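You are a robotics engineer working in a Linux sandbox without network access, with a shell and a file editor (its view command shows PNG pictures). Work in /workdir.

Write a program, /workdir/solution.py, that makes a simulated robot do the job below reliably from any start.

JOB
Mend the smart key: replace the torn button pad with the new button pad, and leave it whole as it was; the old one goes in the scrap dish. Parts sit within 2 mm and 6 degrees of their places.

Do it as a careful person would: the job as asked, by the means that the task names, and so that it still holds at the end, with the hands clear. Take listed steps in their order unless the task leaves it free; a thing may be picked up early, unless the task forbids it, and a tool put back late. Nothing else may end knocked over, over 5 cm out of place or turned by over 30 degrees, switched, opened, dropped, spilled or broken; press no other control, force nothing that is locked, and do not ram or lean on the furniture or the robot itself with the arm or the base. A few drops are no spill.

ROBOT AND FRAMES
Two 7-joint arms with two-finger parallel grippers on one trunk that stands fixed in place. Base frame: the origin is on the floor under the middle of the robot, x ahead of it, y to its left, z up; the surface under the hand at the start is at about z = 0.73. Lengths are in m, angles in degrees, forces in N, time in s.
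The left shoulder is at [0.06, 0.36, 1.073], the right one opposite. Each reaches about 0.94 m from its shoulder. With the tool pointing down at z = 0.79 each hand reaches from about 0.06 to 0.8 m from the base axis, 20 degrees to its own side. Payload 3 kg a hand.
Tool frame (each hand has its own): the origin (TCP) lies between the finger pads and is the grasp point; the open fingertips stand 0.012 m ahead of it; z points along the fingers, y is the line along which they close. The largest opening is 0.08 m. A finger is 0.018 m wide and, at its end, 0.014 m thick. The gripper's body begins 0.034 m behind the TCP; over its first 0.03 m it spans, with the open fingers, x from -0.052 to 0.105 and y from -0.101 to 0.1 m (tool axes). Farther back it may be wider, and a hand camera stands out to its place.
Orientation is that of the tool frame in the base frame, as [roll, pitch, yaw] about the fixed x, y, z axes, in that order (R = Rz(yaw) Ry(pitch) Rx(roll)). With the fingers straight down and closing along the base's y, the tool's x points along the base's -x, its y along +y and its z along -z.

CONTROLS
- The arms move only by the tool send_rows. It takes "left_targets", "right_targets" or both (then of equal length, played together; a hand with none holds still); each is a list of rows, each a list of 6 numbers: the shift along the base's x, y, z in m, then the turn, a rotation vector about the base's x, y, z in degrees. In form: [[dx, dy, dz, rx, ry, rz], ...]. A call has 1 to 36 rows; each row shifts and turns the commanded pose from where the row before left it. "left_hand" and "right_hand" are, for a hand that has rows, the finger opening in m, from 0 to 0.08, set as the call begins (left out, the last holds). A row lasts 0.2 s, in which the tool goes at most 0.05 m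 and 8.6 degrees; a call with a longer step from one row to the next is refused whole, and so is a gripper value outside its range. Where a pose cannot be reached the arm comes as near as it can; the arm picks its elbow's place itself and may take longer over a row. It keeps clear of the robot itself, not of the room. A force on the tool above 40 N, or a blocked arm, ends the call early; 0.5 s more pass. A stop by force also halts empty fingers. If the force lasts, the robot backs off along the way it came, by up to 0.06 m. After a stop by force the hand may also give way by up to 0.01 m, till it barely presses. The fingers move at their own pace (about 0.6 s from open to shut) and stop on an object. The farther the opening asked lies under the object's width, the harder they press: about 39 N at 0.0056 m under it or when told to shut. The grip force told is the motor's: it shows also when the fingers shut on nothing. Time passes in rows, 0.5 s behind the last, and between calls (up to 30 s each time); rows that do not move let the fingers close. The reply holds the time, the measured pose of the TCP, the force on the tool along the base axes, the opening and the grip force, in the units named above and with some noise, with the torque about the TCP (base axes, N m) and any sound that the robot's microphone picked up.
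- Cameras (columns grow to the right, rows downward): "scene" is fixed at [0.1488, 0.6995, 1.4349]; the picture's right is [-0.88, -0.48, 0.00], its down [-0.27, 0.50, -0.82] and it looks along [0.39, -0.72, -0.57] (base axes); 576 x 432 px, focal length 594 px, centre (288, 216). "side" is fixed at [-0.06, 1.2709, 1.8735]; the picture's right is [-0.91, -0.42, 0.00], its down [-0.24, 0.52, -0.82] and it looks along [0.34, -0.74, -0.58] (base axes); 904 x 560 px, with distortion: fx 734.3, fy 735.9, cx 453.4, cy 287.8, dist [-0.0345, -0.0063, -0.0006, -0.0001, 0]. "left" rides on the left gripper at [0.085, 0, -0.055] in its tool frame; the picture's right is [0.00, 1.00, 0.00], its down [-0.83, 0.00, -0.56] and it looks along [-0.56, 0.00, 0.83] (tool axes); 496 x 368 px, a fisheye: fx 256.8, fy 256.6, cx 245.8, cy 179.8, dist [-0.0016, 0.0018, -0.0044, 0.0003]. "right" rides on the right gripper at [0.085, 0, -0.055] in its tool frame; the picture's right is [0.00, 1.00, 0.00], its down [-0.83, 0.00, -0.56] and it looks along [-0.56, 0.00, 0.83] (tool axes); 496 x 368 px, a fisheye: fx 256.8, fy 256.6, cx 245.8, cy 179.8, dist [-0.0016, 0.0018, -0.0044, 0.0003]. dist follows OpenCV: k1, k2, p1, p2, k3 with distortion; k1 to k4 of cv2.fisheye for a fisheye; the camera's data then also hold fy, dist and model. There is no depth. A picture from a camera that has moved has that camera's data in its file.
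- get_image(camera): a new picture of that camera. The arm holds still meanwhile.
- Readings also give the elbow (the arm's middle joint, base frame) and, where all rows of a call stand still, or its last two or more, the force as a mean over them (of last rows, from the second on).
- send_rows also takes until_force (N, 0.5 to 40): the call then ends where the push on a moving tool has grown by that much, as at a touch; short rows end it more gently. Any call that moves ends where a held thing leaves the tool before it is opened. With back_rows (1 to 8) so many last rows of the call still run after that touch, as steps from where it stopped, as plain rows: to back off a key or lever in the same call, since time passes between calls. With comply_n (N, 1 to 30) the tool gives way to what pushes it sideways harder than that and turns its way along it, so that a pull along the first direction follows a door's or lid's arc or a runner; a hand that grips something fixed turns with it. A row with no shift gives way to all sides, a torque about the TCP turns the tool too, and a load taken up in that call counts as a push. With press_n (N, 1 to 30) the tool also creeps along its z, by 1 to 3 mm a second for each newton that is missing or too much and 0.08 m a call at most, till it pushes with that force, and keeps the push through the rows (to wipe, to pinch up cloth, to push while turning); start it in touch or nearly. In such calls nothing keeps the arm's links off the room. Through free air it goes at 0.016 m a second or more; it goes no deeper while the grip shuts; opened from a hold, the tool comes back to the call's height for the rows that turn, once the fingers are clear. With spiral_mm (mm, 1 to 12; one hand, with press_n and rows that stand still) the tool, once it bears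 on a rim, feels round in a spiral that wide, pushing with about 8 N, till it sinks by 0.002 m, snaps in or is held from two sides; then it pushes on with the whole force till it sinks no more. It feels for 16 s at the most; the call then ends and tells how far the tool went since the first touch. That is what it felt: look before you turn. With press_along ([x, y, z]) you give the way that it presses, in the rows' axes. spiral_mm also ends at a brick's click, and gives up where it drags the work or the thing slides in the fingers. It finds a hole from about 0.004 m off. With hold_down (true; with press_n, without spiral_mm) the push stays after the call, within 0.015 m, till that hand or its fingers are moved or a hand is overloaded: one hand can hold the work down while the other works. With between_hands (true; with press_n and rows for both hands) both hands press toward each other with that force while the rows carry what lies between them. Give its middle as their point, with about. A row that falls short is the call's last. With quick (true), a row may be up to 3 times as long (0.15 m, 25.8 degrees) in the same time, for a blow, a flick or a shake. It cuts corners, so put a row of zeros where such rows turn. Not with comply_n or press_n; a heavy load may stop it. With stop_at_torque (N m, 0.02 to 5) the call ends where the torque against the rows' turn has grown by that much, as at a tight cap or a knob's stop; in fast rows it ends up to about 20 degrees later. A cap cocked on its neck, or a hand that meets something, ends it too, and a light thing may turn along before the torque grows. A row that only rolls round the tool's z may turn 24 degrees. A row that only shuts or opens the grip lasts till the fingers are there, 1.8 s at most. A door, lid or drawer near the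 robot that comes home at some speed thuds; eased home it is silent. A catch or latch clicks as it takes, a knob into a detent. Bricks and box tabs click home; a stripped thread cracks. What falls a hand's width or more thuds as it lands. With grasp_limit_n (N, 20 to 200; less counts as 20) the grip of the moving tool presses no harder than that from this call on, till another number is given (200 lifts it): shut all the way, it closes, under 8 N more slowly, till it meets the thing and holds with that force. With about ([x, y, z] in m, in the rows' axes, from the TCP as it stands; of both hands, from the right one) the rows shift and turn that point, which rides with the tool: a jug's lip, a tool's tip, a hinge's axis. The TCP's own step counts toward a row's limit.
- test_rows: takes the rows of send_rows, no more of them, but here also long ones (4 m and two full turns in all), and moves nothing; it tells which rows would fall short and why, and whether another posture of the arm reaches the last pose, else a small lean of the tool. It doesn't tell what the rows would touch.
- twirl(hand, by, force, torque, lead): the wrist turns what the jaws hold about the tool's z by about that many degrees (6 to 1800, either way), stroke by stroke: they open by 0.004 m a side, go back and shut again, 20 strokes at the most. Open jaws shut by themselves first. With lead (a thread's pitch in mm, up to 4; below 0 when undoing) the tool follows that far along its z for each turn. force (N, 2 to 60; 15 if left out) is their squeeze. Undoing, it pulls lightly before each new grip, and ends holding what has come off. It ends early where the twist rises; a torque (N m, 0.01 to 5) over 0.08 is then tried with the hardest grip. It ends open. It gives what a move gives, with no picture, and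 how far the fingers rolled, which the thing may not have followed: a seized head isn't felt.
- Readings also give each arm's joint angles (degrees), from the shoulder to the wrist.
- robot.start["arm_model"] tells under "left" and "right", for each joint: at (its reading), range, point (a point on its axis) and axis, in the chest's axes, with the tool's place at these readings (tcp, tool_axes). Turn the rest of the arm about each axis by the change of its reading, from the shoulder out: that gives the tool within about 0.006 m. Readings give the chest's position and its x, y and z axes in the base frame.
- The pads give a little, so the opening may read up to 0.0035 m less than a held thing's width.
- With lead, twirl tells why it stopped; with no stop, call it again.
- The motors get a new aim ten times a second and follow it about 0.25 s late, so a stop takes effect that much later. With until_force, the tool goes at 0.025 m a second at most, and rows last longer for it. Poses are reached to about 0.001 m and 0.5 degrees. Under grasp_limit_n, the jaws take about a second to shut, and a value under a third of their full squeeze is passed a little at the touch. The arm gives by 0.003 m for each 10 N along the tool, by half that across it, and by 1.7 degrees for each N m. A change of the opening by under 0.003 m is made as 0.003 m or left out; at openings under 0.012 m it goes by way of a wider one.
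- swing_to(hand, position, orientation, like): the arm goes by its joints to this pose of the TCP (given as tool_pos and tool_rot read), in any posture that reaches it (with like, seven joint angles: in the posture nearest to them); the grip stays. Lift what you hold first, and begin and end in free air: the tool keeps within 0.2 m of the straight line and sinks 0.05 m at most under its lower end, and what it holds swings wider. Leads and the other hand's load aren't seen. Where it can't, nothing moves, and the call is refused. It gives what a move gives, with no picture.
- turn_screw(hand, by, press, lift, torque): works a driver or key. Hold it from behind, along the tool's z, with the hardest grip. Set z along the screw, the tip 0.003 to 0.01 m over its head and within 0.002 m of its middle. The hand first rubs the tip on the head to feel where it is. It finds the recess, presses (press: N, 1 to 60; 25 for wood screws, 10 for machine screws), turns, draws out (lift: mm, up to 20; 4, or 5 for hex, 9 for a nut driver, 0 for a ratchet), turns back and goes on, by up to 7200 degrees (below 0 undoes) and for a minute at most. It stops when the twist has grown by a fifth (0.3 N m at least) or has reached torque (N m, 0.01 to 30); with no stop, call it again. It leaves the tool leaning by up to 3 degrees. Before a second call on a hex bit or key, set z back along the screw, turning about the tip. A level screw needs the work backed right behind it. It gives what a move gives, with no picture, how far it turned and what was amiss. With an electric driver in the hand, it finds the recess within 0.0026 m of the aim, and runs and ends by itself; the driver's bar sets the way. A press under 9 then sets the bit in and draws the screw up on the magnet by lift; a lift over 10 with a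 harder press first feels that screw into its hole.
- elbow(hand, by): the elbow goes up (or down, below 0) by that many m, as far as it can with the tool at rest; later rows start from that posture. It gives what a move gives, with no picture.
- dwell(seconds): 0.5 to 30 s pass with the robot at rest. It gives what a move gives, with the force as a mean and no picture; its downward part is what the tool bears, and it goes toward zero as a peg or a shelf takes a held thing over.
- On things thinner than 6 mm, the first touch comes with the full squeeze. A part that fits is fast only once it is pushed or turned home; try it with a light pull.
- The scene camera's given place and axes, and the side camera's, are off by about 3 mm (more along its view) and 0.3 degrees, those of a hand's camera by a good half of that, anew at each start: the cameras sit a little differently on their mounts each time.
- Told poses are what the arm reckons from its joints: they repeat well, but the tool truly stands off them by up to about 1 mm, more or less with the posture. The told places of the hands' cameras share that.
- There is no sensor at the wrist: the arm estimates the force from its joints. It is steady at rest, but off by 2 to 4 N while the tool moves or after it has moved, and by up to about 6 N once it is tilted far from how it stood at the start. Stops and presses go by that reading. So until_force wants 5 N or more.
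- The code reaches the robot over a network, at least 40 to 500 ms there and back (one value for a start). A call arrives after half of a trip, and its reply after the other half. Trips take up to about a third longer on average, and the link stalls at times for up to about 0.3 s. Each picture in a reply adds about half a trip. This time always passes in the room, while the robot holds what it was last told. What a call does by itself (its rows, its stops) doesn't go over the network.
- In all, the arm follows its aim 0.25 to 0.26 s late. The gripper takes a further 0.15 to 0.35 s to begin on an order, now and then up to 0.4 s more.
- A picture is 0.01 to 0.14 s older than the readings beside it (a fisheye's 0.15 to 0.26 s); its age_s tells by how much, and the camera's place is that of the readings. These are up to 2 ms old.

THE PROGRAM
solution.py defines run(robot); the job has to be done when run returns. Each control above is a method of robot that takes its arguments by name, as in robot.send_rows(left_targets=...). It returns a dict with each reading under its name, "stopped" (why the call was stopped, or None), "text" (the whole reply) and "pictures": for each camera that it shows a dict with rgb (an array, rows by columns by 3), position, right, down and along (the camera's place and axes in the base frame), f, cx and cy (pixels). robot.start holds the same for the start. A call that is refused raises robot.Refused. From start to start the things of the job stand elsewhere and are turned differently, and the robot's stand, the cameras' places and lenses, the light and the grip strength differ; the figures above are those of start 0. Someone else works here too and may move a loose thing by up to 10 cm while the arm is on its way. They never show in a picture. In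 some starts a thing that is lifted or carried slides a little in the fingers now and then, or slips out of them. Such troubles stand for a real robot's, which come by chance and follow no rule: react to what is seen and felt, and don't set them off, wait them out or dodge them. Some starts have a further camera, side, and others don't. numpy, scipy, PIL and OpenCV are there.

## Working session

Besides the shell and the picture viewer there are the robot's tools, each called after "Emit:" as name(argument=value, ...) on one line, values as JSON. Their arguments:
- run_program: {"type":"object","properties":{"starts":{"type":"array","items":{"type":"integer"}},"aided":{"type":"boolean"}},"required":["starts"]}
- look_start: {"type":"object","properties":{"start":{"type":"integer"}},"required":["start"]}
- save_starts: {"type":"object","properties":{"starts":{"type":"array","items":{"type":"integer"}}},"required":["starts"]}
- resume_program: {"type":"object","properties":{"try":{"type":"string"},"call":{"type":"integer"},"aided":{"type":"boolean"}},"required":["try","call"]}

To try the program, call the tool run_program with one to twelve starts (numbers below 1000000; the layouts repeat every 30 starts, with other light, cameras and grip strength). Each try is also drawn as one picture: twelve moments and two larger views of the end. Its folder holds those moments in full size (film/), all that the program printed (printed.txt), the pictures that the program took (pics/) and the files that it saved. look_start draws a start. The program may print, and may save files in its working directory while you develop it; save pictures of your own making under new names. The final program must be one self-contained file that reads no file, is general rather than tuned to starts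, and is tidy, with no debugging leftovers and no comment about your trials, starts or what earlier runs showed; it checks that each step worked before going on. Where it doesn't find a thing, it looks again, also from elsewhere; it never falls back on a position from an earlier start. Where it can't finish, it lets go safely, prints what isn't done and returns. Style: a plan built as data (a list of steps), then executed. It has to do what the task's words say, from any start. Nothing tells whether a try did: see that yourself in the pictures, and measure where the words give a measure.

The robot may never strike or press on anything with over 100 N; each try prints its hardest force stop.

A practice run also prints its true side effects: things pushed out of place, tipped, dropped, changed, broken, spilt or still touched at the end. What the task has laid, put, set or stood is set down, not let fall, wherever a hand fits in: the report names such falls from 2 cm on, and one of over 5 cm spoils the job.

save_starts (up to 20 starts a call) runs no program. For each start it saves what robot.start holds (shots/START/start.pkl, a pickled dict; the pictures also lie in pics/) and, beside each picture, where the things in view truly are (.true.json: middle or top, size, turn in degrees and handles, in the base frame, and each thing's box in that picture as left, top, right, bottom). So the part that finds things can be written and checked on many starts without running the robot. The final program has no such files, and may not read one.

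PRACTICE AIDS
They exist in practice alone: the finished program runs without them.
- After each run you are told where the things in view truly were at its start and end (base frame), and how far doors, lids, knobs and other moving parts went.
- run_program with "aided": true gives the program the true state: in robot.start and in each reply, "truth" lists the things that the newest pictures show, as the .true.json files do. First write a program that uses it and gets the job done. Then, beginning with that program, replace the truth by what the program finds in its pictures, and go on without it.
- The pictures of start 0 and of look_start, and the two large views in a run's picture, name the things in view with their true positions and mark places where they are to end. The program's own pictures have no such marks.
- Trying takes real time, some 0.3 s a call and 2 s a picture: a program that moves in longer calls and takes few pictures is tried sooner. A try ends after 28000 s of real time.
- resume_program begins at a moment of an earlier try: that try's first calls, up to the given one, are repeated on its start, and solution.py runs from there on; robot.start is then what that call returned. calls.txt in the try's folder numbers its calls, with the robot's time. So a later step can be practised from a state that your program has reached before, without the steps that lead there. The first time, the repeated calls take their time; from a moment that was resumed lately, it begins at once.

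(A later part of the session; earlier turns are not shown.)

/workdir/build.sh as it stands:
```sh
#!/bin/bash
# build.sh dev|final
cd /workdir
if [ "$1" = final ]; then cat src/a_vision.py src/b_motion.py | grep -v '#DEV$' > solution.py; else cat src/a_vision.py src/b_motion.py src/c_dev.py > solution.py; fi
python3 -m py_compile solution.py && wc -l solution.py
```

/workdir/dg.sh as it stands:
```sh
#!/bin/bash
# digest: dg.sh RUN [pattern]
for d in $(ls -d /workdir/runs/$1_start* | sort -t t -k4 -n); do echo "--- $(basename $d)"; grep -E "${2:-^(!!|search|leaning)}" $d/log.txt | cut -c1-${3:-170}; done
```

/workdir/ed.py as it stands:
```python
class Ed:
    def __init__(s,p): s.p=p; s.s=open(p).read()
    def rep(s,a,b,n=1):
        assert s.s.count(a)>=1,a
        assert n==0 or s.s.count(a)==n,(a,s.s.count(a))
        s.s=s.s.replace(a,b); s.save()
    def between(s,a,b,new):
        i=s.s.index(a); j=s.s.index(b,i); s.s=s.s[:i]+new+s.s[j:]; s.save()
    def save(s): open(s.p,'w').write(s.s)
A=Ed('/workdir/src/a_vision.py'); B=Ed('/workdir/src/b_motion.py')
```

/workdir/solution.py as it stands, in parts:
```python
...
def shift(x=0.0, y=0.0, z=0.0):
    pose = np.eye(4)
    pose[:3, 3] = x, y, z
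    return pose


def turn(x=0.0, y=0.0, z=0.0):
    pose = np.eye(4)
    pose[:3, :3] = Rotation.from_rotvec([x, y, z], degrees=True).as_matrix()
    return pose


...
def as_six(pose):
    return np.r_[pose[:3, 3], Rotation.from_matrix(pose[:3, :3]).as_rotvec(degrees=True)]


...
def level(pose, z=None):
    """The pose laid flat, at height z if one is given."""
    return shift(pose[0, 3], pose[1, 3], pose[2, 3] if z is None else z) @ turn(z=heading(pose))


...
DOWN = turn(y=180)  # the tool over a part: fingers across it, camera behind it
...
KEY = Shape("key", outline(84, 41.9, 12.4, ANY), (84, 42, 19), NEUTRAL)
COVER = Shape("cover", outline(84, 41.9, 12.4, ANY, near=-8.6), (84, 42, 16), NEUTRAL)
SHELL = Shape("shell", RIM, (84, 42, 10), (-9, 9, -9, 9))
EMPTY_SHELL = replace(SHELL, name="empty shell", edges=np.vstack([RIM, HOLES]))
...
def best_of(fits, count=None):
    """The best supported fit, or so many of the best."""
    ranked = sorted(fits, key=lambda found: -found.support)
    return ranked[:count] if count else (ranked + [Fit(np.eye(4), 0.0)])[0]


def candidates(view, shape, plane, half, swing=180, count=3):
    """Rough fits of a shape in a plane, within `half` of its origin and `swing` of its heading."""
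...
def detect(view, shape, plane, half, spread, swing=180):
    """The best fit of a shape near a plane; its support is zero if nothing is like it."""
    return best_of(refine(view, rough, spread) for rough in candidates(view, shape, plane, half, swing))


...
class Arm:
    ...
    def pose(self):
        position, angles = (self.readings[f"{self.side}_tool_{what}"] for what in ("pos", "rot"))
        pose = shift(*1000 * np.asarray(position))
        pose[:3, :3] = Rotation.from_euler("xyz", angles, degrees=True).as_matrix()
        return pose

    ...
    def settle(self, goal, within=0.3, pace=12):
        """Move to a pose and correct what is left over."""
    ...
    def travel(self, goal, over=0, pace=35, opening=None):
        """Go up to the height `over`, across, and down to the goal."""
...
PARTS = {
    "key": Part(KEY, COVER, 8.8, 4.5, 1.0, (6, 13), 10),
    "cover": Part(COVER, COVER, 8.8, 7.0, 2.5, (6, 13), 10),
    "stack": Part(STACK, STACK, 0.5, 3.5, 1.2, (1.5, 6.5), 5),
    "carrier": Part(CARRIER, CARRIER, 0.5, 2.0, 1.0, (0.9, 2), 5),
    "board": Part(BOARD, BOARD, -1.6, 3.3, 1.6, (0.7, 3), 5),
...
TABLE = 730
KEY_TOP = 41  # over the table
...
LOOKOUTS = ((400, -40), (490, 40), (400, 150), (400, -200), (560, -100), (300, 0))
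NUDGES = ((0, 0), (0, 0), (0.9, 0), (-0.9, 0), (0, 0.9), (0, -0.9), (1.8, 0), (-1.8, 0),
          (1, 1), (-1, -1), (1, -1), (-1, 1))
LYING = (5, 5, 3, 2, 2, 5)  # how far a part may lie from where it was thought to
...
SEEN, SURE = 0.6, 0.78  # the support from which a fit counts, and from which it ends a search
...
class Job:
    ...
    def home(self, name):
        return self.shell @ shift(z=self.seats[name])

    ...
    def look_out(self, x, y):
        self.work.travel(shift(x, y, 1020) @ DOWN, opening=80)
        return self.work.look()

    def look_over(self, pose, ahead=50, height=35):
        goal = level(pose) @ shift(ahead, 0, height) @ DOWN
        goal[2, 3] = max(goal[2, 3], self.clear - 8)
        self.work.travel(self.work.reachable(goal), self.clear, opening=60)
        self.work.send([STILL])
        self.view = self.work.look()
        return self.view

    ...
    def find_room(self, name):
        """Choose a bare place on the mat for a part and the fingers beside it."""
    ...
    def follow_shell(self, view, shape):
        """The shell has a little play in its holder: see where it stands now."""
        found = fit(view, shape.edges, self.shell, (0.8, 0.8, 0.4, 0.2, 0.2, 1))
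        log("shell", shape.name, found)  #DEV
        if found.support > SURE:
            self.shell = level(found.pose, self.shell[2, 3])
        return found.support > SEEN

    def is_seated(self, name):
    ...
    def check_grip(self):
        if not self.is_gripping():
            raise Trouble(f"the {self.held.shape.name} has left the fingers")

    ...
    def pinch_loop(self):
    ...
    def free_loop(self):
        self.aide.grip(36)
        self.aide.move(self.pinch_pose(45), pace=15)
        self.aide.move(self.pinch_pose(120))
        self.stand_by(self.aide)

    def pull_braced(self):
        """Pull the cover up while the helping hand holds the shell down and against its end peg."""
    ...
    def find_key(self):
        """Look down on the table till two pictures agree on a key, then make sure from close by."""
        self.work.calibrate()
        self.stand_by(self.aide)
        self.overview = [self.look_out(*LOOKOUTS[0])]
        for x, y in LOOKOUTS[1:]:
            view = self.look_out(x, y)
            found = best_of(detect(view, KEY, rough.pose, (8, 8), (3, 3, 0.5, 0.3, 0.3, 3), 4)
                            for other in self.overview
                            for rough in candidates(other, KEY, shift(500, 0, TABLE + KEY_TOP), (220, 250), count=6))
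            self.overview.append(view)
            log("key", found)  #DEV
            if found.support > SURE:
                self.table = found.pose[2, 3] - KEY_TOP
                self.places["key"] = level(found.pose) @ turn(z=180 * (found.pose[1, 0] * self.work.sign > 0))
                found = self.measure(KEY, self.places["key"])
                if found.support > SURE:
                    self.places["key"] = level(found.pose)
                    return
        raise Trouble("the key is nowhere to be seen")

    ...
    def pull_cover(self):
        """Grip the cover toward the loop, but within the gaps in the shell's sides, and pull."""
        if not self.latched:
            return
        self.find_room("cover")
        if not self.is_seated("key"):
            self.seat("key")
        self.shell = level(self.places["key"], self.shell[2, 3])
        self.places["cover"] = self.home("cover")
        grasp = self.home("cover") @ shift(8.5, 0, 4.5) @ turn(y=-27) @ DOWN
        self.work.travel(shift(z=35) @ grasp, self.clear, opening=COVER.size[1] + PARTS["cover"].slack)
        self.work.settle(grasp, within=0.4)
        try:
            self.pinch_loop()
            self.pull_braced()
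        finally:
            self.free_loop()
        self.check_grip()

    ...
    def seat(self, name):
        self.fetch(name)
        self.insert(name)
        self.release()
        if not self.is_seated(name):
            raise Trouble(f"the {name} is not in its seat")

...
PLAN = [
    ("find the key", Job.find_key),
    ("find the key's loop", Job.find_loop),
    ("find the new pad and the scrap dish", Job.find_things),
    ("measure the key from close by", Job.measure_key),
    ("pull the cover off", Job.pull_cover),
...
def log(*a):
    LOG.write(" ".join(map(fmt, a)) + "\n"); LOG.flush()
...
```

```bash
cd /workdir && python3 - <<'E'
exec(open('/workdir/ed.py').read())
B.between('    def is_seated(self, name):','    def under_carrier','''    def is_seated(self, name):
        """Whether a part lies in its seat, going by the best of up to three looks."""
        part, fits = PARTS[name], []
        for ahead in (50, 43, 56):
            view = self.look_over(self.shell, ahead)
            if part.in_hand is not COVER:
                self.follow_shell(view, SHELL)
            fits.append(detect(view, part.shape, self.home(name), (10, 10), LYING, 10))
            found = best_of(fits)
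            off = as_six(inv(self.home(name)) @ found.pose)
            log("seated", name, fits[-1], off)  #DEV
            if found.support > SEEN:
                self.places[part.shape.name] = found.pose
                if norm(off[:2]) < 1.8 and abs(off[2]) < part.play + 0.3 and norm(off[3:]) < 3.5:
                    return True
        return False

''')
E
cat > src/x_badpull.py <<'E'


_pull_cover = Job.pull_cover
BAD = [1]
def pull_cover(self):
    if not BAD:
        return _pull_cover(self)
    BAD.pop()
    self.find_room("cover")
    self.is_seated("key")
    self.shell = level(self.places["key"], self.shell[2, 3])
    self.places["cover"] = self.home("cover")
    grasp = self.home("cover") @ shift(16, 0, 2.5) @ turn(y=-30) @ DOWN
    self.work.travel(shift(z=35) @ grasp, self.clear, opening=COVER.size[1] + PARTS["cover"].slack)
    self.work.settle(grasp, within=0.4)
    try:
        self.pinch_loop()
        self.pull_braced()
    finally:
        self.free_loop()
    self.check_grip()
PLAN[4] = (PLAN[4][0], pull_cover)
del PLAN[6:]
E
./build.sh dev && cat src/x_badpull.py >> solution.py
```

```text
1185 solution.py
```

Emit:
run_program(starts=[49,51,53,56,60], aided=true)

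```text
start 49: the program ran to its end; ended at 141 s after 86 calls; force stops 0; side effects: none; picture: runs/043_start49/film.png
truly, at the start (base frame, m): new button pad middle [0.503, 0.011, 0.747], turned -102.0 degrees; smart key cover middle [0.615, -0.01, 0.763], turned -90.0 degrees; scrap top [0.714, -0.034, 0.734], turned 148.0 degrees; polishing cloth middle [0.657, 0.353, 0.755], its own corners [[0.614, 0.328, 0.748], [0.668, 0.255, 0.733], [0.71, 0.351, 0.733], [0.594, 0.466, 0.733]], 22% lying open; scrap dish middle [0.714, -0.034, 0.74], turned 148.0 degrees; smart key shell middle [0.615, -0.003, 0.757], turned -90.0 degrees; open plastic bag middle [0.95, -0.195, 0.789]; pad rest middle [0.503, 0.011, 0.738], turned -102.0 degrees; small plastic bag middle [0.958, -0.302, 0.744]; small plastic bag middle [0.963, -0.385, 0.744]
truly, at the end (base frame, m): new button pad middle [0.503, 0.011, 0.747], turned -102.0 degrees; smart key cover middle [0.466, 0.149, 0.74], turned -91.0 degrees; scrap top [0.714, -0.034, 0.734], turned 148.0 degrees; pad rest middle [0.503, 0.011, 0.738], turned -102.0 degrees; polishing cloth middle [0.657, 0.353, 0.755], its own corners [[0.614, 0.328, 0.748], [0.668, 0.255, 0.733], [0.71, 0.351, 0.733], [0.594, 0.466, 0.733]], 22% lying open; smart key shell middle [0.615, -0.004, 0.757], turned -91.0 degrees; care kit case middle [0.6, 0.645, 0.744], turned -90.0 degrees; scrap dish middle [0.714, -0.034, 0.74], turned 148.0 degrees
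lay the cover on the mat: stopped in row 4 (right hand): the held thing left the tool; the commanded pose is now the measured one
The key is mended.

start 51: the program ran to its end; ended at 148 s after 76 calls; force stops 1, the hardest at 46 N; side effects: none; picture: runs/043_start51/film.png
truly, at the start (base frame, m): new button pad middle [0.402, 0.036, 0.747], turned -88.0 degrees; smart key cover middle [0.515, -0.01, 0.763], turned -90.0 degrees; scrap top [0.602, 0.014, 0.734], turned 107.0 degrees; open plastic bag middle [0.85, -0.195, 0.789]; smart key shell middle [0.515, -0.003, 0.757], turned -90.0 degrees; polishing cloth middle [0.557, 0.353, 0.755], its own corners [[0.514, 0.328, 0.748], [0.568, 0.255, 0.733], [0.61, 0.351, 0.733], [0.494, 0.466, 0.733]], 22% lying open; small plastic bag middle [0.858, -0.302, 0.744]; scrap dish middle [0.602, 0.014, 0.74], turned 107.0 degrees; small plastic bag middle [0.863, -0.385, 0.744]; pad rest middle [0.402, 0.036, 0.738], turned -88.0 degrees; smart key leaflet middle [0.858, 0.184, 0.863], turned -88.0 degrees; yellow screwdriver middle [0.845, -0.508, 0.75], turned 92.0 degrees; blue screwdriver middle [0.886, -0.505, 0.749], turned 98.0 degrees
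truly, at the end (base frame, m): new button pad middle [0.402, 0.036, 0.747], turned -88.0 degrees; smart key cover middle [0.371, 0.151, 0.74], turned -90.0 degrees; scrap top [0.602, 0.014, 0.734], turned 107.0 degrees; pad rest middle [0.402, 0.036, 0.738], turned -88.0 degrees; smart key shell middle [0.516, -0.004, 0.757], turned -90.0 degrees; polishing cloth middle [0.557, 0.353, 0.755], its own corners [[0.514, 0.328, 0.748], [0.568, 0.255, 0.733], [0.61, 0.351, 0.733], [0.494, 0.466, 0.733]], 22% lying open; scrap dish middle [0.602, 0.014, 0.74], turned 107.0 degrees; care kit case middle [0.5, 0.645, 0.744], turned -90.0 degrees
pull the cover off: stopped in row 6 (left hand): the force on the tool passed its limit at 46 N (the readings are from after the stop); the commanded pose is now the measured one
The key is mended.

start 53: the program ran to its end; ended at 130 s after 75 calls; force stops 1, the hardest at 40 N; side effects: none; picture: runs/043_start53/film.png
truly, at the start (base frame, m): new button pad middle [0.433, -0.01, 0.747], turned -61.0 degrees; smart key cover middle [0.515, -0.01, 0.763], turned -90.0 degrees; scrap top [0.654, -0.003, 0.734], turned -105.0 degrees; polishing cloth middle [0.557, 0.353, 0.755], its own corners [[0.514, 0.328, 0.748], [0.568, 0.255, 0.733], [0.61, 0.351, 0.733], [0.494, 0.466, 0.733]], 22% lying open; smart key shell middle [0.515, -0.003, 0.757], turned -90.0 degrees; pad rest middle [0.433, -0.01, 0.738], turned -61.0 degrees; scrap dish middle [0.654, -0.003, 0.74], turned -105.0 degrees; open plastic bag middle [0.85, -0.195, 0.789]; smart key leaflet middle [0.861, 0.123, 0.863], turned -89.0 degrees; small plastic bag middle [0.858, -0.302, 0.744]; small plastic bag middle [0.863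, -0.385, 0.744]
truly, at the end (base frame, m): new button pad middle [0.433, -0.01, 0.747], turned -61.0 degrees; smart key circuit board middle [0.516, -0.009, 0.761], turned -90.0 degrees; cell carrier middle [0.516, -0.009, 0.763], turned -90.0 degrees; large coin cell middle [0.516, -0.023, 0.765], turned -90.0 degrees; smart key cover middle [0.371, 0.154, 0.74], turned -90.0 degrees; scrap top [0.654, -0.003, 0.734], turned -105.0 degrees; pad rest middle [0.433, -0.01, 0.738], turned -61.0 degrees; polishing cloth middle [0.557, 0.353, 0.755], its own corners [[0.514, 0.328, 0.748], [0.568, 0.255, 0.733], [0.61, 0.351, 0.733], [0.494, 0.466, 0.733]], 22% lying open; smart key shell middle [0.516, -0.003, 0.757], turned -90.0 degrees; care kit case middle [0.5, 0.645, 0.744], turned -90.0 degrees; scrap dish middle [0.654, -0.003, 0.74], turned -105.0 degrees
pull the cover off: stopped in row 6 (left hand): the force on the tool passed its limit at 40 N (the readings are from after the stop); the commanded pose is now the measured one
The key is mended.

start 56: the program ran to its end; ended at 113 s after 63 calls; force stops 0; side effects: none; picture: runs/043_start56/film.png
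truly, at the start (base frame, m): new button pad middle [0.497, -0.007, 0.747], turned -78.0 degrees; smart key cover middle [0.565, -0.01, 0.763], turned -90.0 degrees; scrap top [0.652, -0.001, 0.734], turned -71.0 degrees; polishing cloth middle [0.607, 0.353, 0.755], its own corners [[0.564, 0.328, 0.748], [0.618, 0.255, 0.733], [0.66, 0.352, 0.733], [0.544, 0.466, 0.733]], 22% lying open; smart key shell middle [0.565, -0.003, 0.757], turned -90.0 degrees; pad rest middle [0.497, -0.007, 0.738], turned -78.0 degrees; scrap dish middle [0.652, -0.001, 0.74], turned -71.0 degrees; smart key leaflet middle [0.895, 0.155, 0.863], turned -91.0 degrees; open plastic bag middle [0.9, -0.195, 0.789]
truly, at the end (base frame, m): new button pad middle [0.497, -0.007, 0.747], turned -78.0 degrees; smart key cover middle [0.419, 0.142, 0.74], turned -90.0 degrees; scrap top [0.652, -0.001, 0.734], turned -71.0 degrees; pad rest middle [0.497, -0.007, 0.738], turned -78.0 degrees; smart key shell middle [0.564, -0.004, 0.757], turned -90.0 degrees; polishing cloth middle [0.607, 0.353, 0.755], its own corners [[0.564, 0.328, 0.748], [0.618, 0.255, 0.733], [0.66, 0.352, 0.733], [0.544, 0.466, 0.733]], 22% lying open; scrap dish middle [0.652, -0.001, 0.74], turned -71.0 degrees; care kit case middle [0.55, 0.645, 0.744], turned -90.0 degrees
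The key is mended.

start 60: the program ran to its end; ended at 107 s after 64 calls; force stops 0; side effects: none; picture: runs/043_start60/film.png
truly, at the start (base frame, m): new button pad middle [0.331, -0.014, 0.747], turned -62.0 degrees; smart key cover middle [0.465, -0.01, 0.763], turned -90.0 degrees; scrap top [0.607, -0.016, 0.734], turned -87.0 degrees; open plastic bag middle [0.8, -0.195, 0.789]; smart key leaflet middle [0.806, 0.136, 0.863], turned -91.0 degrees; polishing cloth middle [0.507, 0.353, 0.755], its own corners [[0.464, 0.328, 0.748], [0.518, 0.255, 0.733], [0.56, 0.352, 0.733], [0.444, 0.466, 0.733]], 22% lying open; small plastic bag middle [0.808, -0.302, 0.744]; scrap dish middle [0.607, -0.016, 0.74], turned -87.0 degrees; smart key shell middle [0.465, -0.003, 0.757], turned -90.0 degrees; small plastic bag middle [0.813, -0.385, 0.744]; yellow screwdriver middle [0.795, -0.507, 0.75], turned 92.0 degrees; pad rest middle [0.331, -0.014, 0.738], turned -62.0 degrees
truly, at the end (base frame, m): new button pad middle [0.331, -0.014, 0.747], turned -62.0 degrees; smart key cover middle [0.327, 0.142, 0.74], turned -90.0 degrees; scrap top [0.607, -0.016, 0.734], turned -87.0 degrees; pad rest middle [0.331, -0.014, 0.738], turned -62.0 degrees; polishing cloth middle [0.507, 0.353, 0.755], its own corners [[0.464, 0.328, 0.748], [0.518, 0.255, 0.733], [0.56, 0.352, 0.733], [0.444, 0.466, 0.733]], 22% lying open; smart key shell middle [0.465, -0.003, 0.757], turned -91.0 degrees; care kit case middle [0.45, 0.645, 0.744], turned -90.0 degrees; scrap dish middle [0.607, -0.016, 0.74], turned -87.0 degrees
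The key is mended.
```

```bash
cd /workdir && sed -n '/== pull the cover/,$p' runs/043_start51/log.txt | cut -c1-190 | head -80; ./dg.sh 043 '^(!!|pull|seated|set down|search)'
```

```text
== pull the cover off
      #16 r n8 [515.2, 40.3, 1020.1] F [-0.60 0.90 -0.80] g 60.0/0  
      #17 r n14 [399.6, -40.5, 1019.6] F [-0.40 1.20 0.40] g 80.0/0  
   #18 pic right t32
spot [369.3, 146.8, 731.6, 89.9, 0.0, 0.0]
      #19 r n14 [515.2, 39.9, 1020.1] F [-1.80 0.50 -0.90] g 60.0/0  
      #20 r n8 [515.2, 40.9, 796.5] F [-1.30 0.90 -0.30] g 60.0/0  
      #21 r n1 [515.1, 40.9, 796.6] F [-1.30 1.00 -0.30] g 60.0/0  
   #22 pic right t40
seated key [515.2, -9.8, 770.9, 90.0, -0.2, -0.1]@0.94 [-0.31, -0.14, 0.26, -0.21, -0.1, 0.06]
      #23 r n2 [515.8, 40.8, 807.5] F [-1.40 1.20 -1.30] g 60.0/0  
      #24 r n6 [514.9, 6.4, 808.6] F [-0.50 1.50 -0.20] g 52.0/0  
      #25 r n4 [515.2, 6.6, 772.5] F [-0.50 1.50 -0.30] g 52.0/0  
      #26 r n2 [515.3, 6.4, 773.8] F [-0.50 1.30 -0.30] g 52.0/0  
      #27 l n13 [515.3, 117.4, 1020.0] F [1.80 0.70 -0.80] g 36.0/0  
      #28 l n5 [516.1, 118.0, 911.2] F [1.00 0.90 -0.60] g 36.0/0  
      #29 l n4 [514.9, 74.5, 819.3] F [1.00 0.00 -1.20] g 36.0/0  
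      #30 l n6 [515.5, 56.1, 773.9] F [0.60 2.00 -1.30] g 36.0/0  
      #31 l n2 [514.5, 54.8, 774.9] F [1.40 1.60 -1.20] g 36.0/0  
      #32 l n2 [515.0, 55.6, 774.6] F [1.00 1.00 -1.20] g 36.0/0  
      #33 l n7 [515.5, 48.7, 764.6] F [0.10 0.50 -0.50] g 36.0/0  
      #34 l n2 [515.3, 48.6, 764.5] F [0.90 1.00 -0.70] g 36.0/0  
      #35 l n8 [515.3, 48.7, 764.5] F [1.10 1.10 -0.80] g 24.6/42  
      #36 l n4 [516.0, 47.9, 764.6] F [-3.20 18.00 9.20] g 24.6/42  
      #37 r n8 [515.6, 6.9, 773.5] F [2.20 3.20 -0.30] g 41.5/42  pop
      #38 r n6 [515.6, 6.0, 782.2] F [0.00 2.00 -0.60] g 41.5/42 stopped in row 6 (left hand): the force on the tool passed its limit at 46 N (the readings are from after the stop); the comm
      #39 r n5 [515.5, 6.4, 782.2] F [-0.20 1.90 -0.50] g 46.5/0  
      #40 r n3 [515.2, 6.4, 795.0] F [0.20 1.60 -1.50] g 46.5/0  
      #41 l n2 [515.6, 48.1, 764.5] F [1.50 1.70 -0.40] g 24.6/42  
      #42 l n5 [515.5, 48.1, 764.5] F [1.40 1.50 -0.30] g 35.5/0  
      #43 l n6 [514.7, 74.5, 819.5] F [0.70 0.90 -1.40] g 35.5/0  
      #44 l n4 [515.4, 118.3, 911.4] F [0.80 0.20 -1.30] g 35.5/0  
      #45 l n5 [515.4, 117.9, 1019.9] F [0.80 1.20 -2.70] g 35.5/0  
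      #46 l n13 [400.0, 520.1, 1020.1] F [0.30 -0.50 -0.70] g 80.0/0  
!! stopped in row 6 (left hand): the force on the tool passed its limit at 46 N (the readings are from after the stop); the commanded pose is now the measured one
      #47 r n5 [515.1, 6.4, 795.0] F [0.50 1.80 -0.60] g 51.4/0  
== lay the cover on the mat
      #48 r n8 [515.2, 6.2, 1019.1] F [0.30 1.90 -1.50] g 51.4/0  
      #49 r n15 [400.1, -40.0, 1020.9] F [-0.80 1.30 -1.40] g 80.0/0  
   #50 pic right t98
spot [369.3, 146.3, 731.6, 90.0, 0.0, 0.0]
      #51 r n14 [516.4, 39.5, 1021.0] F [-0.80 0.90 -0.60] g 60.0/0  
      #52 r n7 [515.2, 39.1, 814.2] F [-0.30 1.50 -1.00] g 60.0/0  
      #53 r n1 [515.3, 39.1, 814.6] F [-0.30 1.60 -1.00] g 60.0/0  
   #54 pic right t106
close cover [516.4, -15.4, 779.5, 89.7, 1.3, 1.1]@0.83
      #55 r n3 [515.6, -8.7, 814.8] F [-0.20 1.40 0.00] g 52.0/0  
      #56 r n2 [517.0, -9.9, 795.2] F [-0.10 1.40 -1.00] g 52.0/0  
      #57 r n1 [516.4, -8.9, 795.3] F [0.20 1.00 -1.30] g 52.0/0  
      #58 r n2 [517.2, -9.5, 794.6] F [-0.10 0.50 -1.60] g 52.0/0  
      #59 r n2 [515.5, -9.4, 794.6] F [-0.30 0.30 -1.40] g 52.0/0  
      #60 r n2 [517.1, -9.4, 794.5] F [-0.40 0.10 -1.10] g 52.0/0  
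      #61 r n2 [517.0, -9.3, 794.5] F [-0.60 0.10 -1.10] g 52.0/0  
      #62 r n2 [515.9, -10.0, 795.6] F [-0.50 0.20 -0.80] g 52.0/0  
      #63 r n17 [515.6, -10.1, 778.4] F [0.00 0.80 0.00] g 52.0/0  
bite cover [0.68, 0.78, 13.47] 6.00
      #64 r n8 [515.7, -10.1, 778.6] F [0.00 0.80 0.00] g 40.9/42  
      #65 r n4 [515.8, -9.8, 788.6] F [0.10 0.70 -1.10] g 40.9/42  
      #66 r n10 [515.8, 111.3, 789.4] F [-0.90 0.30 -1.50] g 40.9/42  
      #67 r n12 [369.4, 151.5, 789.9] F [-0.40 0.00 -0.30] g 40.9/42  
      #68 r n2 [369.0, 151.9, 789.9] F [-0.50 0.00 -0.20] g 40.9/42  
      #69 r n3 [369.7, 151.7, 768.8] F [-0.60 1.40 0.10] g 40.9/42  
      #70 r n6 [369.5, 151.3, 755.2] F [-0.30 0.60 -0.10] g 40.9/42 TOUCH 
set down cover [369.5, 145.9, 756.0, 90.0, 0.1, -0.2] [369.3, 146.3, 747.6, 90.0, 0.0, 0.0]
      #71 r n5 [369.3, 151.7, 755.4] F [0.20 1.20 -0.60] g 46.0/0  
      #72 r n5 [369.5, 151.4, 794.9] F [-1.00 1.10 -1.40] g 46.0/0  
      #73 r n3 [369.4, 195.6, 794.7] F [-1.10 1.30 -1.40] g 60.0/0  
      #74 r n2 [369.1, 195.9, 787.5] F [-0.80 1.60 -0.40] g 60.0/0  
      #75 r n1 [369.0, 195.9, 787.6] F [-0.70 1.40 -0.30] g 60.0/0  
   #76 pic right t147 cover[371, 151, 740, -90, 0]
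close cover [370.5, 151.3, 747.8, 89.5, 0.2, 0.0]@0.85
--- 043_start49
seated key [614.7, -9.9, 770.5, 89.9, -0.0, -0.0]@0.94 [0.1, -0.1, 0.11, -0.03, -0.02, 0.0]
pull 14.79 [0.1, -0.6, -0.4] [-4.4, 14.6, 6.4] False
!! stopped in row 4 (right hand): the held thing left the tool; the commanded pose is now the measured one
search cover [599.4, 109.3, 747.0, -90.7, -1.6, 0.1]@0.88
set down cover [468.1, 148.8, 747.9, 89.8, 0.2, -0.1] [467.1, 148.4, 747.4, 89.9, 0.0, 0.0]
--- 043_start51
seated key [515.2, -9.8, 770.9, 90.0, -0.2, -0.1]@0.94 [-0.31, -0.14, 0.26, -0.21, -0.1, 0.06]
!! stopped in row 6 (left hand): the force on the tool passed its limit at 46 N (the readings are from after the stop); the commanded pose is now the measured one
set down cover [369.5, 145.9, 756.0, 90.0, 0.1, -0.2] [369.3, 146.3, 747.6, 90.0, 0.0, 0.0]
--- 043_start53
seated key [514.8, -9.6, 770.6, 90.0, -0.1, -0.0]@0.93 [0.13, 0.28, 0.45, -0.1, -0.04, 0.04]
!! stopped in row 6 (left hand): the force on the tool passed its limit at 40 N (the readings are from after the stop); the commanded pose is now the measured one
set down cover [370.5, 146.3, 756.4, 90.2, 0.0, 0.1] [370.9, 146.5, 747.2, 90.0, 0.0, 0.0]
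--- 043_start56
seated key [564.8, -10.3, 770.3, 89.8, 0.0, 0.1]@0.94 [-0.08, -0.29, 0.2, 0.0, 0.06, 0.04]
pull 14.55 [0.6, -0.4, -0.1] [-7.3, 17.6, 8.3] False
set down cover [418.7, 145.8, 750.2, 89.5, -0.1, 14.8] [419.1, 146.3, 757.5, 89.8, -0.1, 15.2]
--- 043_start60
seated key [465.0, -10.3, 770.4, 89.7, -0.1, 0.2]@0.94 [0.1, -0.13, -0.24, -0.12, 0.18, -0.14]
pull 14.98 [1.9, 0.6, -2.4] [-5.1, 17.3, 10.0] False
set down cover [328.0, 146.6, 751.0, 90.0, 0.2, 14.8] [327.4, 146.1, 757.9, 89.8, 0.2, 14.8]
```

```bash
cd /workdir && python3 - <<'E'
exec(open('/workdir/ed.py').read())
B.rep('''        if not self.latched:
            return
        self.find_room("cover")
        if not self.is_seated("key"):
            self.seat("key")
        self.shell = level(self.places["key"], self.shell[2, 3])
        self.places["cover"] = self.home("cover")
''','''        self.places["cover"] = self.home("cover")
        if not self.latched:
            return
        self.find_room("cover")
        if not self.is_seated("key"):
            self.seat("key")
        self.shell = level(self.places["key"], self.shell[2, 3])
''')
E
./build.sh final; python3 -m pyflakes solution.py 2>&1 | head; awk 'length>105{print FILENAME": "FNR": "length}' solution.py; grep -n "log(\|spy\|post_mortem" solution.py | grep -v "np.log"; python3 - <<'E'
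import re,collections
s=open('/workdir/solution.py').read()
names=re.findall(r'^\s*def (\w+)',s,re.M)+re.findall(r'^([A-Z_]+) =',s,re.M)
for n in names:
    if len(re.findall(r'\b'+n+r'\b',s))<2: print('unused',n)
E
```

```text
1112 solution.py
python3.13: No module named pyflakes
solution.py: 154: 106
solution.py: 307: 108
solution.py: 336: 108
solution.py: 380: 107
solution.py: 627: 106
solution.py: 669: 108
solution.py: 678: 112
solution.py: 731: 117
solution.py: 914: 117
solution.py: 918: 110
solution.py: 928: 108
solution.py: 1030: 112
110:    tint: tuple  # bounds of log(red / green) and of log(blue / green) on the top face
496:MAT_HUE = 0.31  # log(blue / red) of the mat, over that of the table
unused run
```

```bash
cd /workdir && for n in 154 307 336 380 627 669 678 731 914 918 928 1030; do sed -n "${n}p" solution.py; done
```

```text
SQUEEZED_NEW_PAD = replace(NEW_PAD, edges=np.vstack([outline(56, 27.3, 4.3, LESS_BLUE, near=-3.9), DOTS]))
            move = np.linalg.solve(weighted @ slopes + np.diag(stiffness), -weighted @ miss - stiffness * x)
              for depth, roll, pitch in product((-12, 0, 12), slants, slants) if np.hypot(roll, pitch) < 50]
        self.readings.update(reply, sounds=f"{self.readings['sounds']} {reply.get('heard') or ''}".strip())
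            bare = cv2.medianBlur(np.uint8(shown & (blue > 0) & (np.abs(blue - red - MAT_HUE) < 0.12)), 5)
        if 0.22 < window[1] / plate[1] < 0.8 and blue - red < 0.6 and tinted(around, BOARD.tint).sum() < 40:
        loose = best_of(detect(view, shape, expected @ shift(z=z) @ turn(y=y), (12, 2), (4, 1, 3, 1, 6, 1.5), 0)
            arm.travel(shift(z=self.clear - above[2, 3]) @ above, self.clear, opening=width + part.slack + 3 * stray)
                            for rough in candidates(other, KEY, shift(500, 0, TABLE + KEY_TOP), (220, 250), count=6))
                self.places["key"] = level(found.pose) @ turn(z=180 * (found.pose[1, 0] * self.work.sign > 0))
        from_side = (self.look_over(key @ turn(z=90 * self.work.sign), ahead, 50) for ahead in (40, 10, 55))
        if not any(self.follow_shell(self.look_over(self.shell, ahead), EMPTY_SHELL) for ahead in (50, 40, 55)):
```

```bash
cd /workdir && python3 - <<'E'
exec(open('/workdir/ed.py').read())
B.rep('''        loose = best_of(detect(view, shape, expected @ shift(z=z) @ turn(y=y), (12, 2), (4, 1, 3, 1, 6, 1.5), 0)
                        for y, z in product((0, -12, 12), (0, -3, -6)) if -z < self.held.bite[1])
''','''        planes = [expected @ shift(z=z) @ turn(y=y)
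                  for y, z in product((0, -12, 12), (0, -3, -6)) if -z < self.held.bite[1]]
        loose = best_of(detect(view, shape, plane, (12, 2), (4, 1, 3, 1, 6, 1.5), 0) for plane in planes)
''')
B.rep('''            arm.travel(shift(z=self.clear - above[2, 3]) @ above, self.clear, opening=width + part.slack + 3 * stray)
''','''            opening = width + part.slack + 3 * stray
            arm.travel(shift(z=self.clear - above[2, 3]) @ above, self.clear, opening=opening)
''')
B.rep('''        self.overview = [self.look_out(*LOOKOUTS[0])]
''','''        self.overview, plane = [self.look_out(*LOOKOUTS[0])], shift(500, 0, TABLE + KEY_TOP)
''')
B.rep('''candidates(other, KEY, shift(500, 0, TABLE + KEY_TOP), (220, 250), count=6))''','''candidates(other, KEY, plane, (220, 250), count=6))''')
B.rep('''                self.places["key"] = level(found.pose) @ turn(z=180 * (found.pose[1, 0] * self.work.sign > 0))
''','''                facing = found.pose[1, 0] * self.work.sign > 0
                self.places["key"] = level(found.pose) @ turn(z=180 * facing)
''')
B.rep('''        if not any(self.follow_shell(self.look_over(self.shell, ahead), EMPTY_SHELL) for ahead in (50, 40, 55)):
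''','''        views = (self.look_over(self.shell, ahead) for ahead in AHEADS)
        if not any(self.follow_shell(view, EMPTY_SHELL) for view in views):
''')
B.rep('''        for ahead in (50, 43, 56):''','''        for ahead in AHEADS:''')
B.rep('''NUDGES = (''','''AHEADS = (50, 42, 56)  # how far ahead of a part the hand stands for a first, second and third look
NUDGES = (''')
B.rep('''    def look_over(self, pose, ahead=50, height=35):''','''    def look_over(self, pose, ahead=AHEADS[0], height=35):''')
E
./build.sh final; awk 'length>108{print FILENAME": "FNR": "length}' solution.py; ./build.sh dev
```

```text
1117 solution.py
1190 solution.py
```

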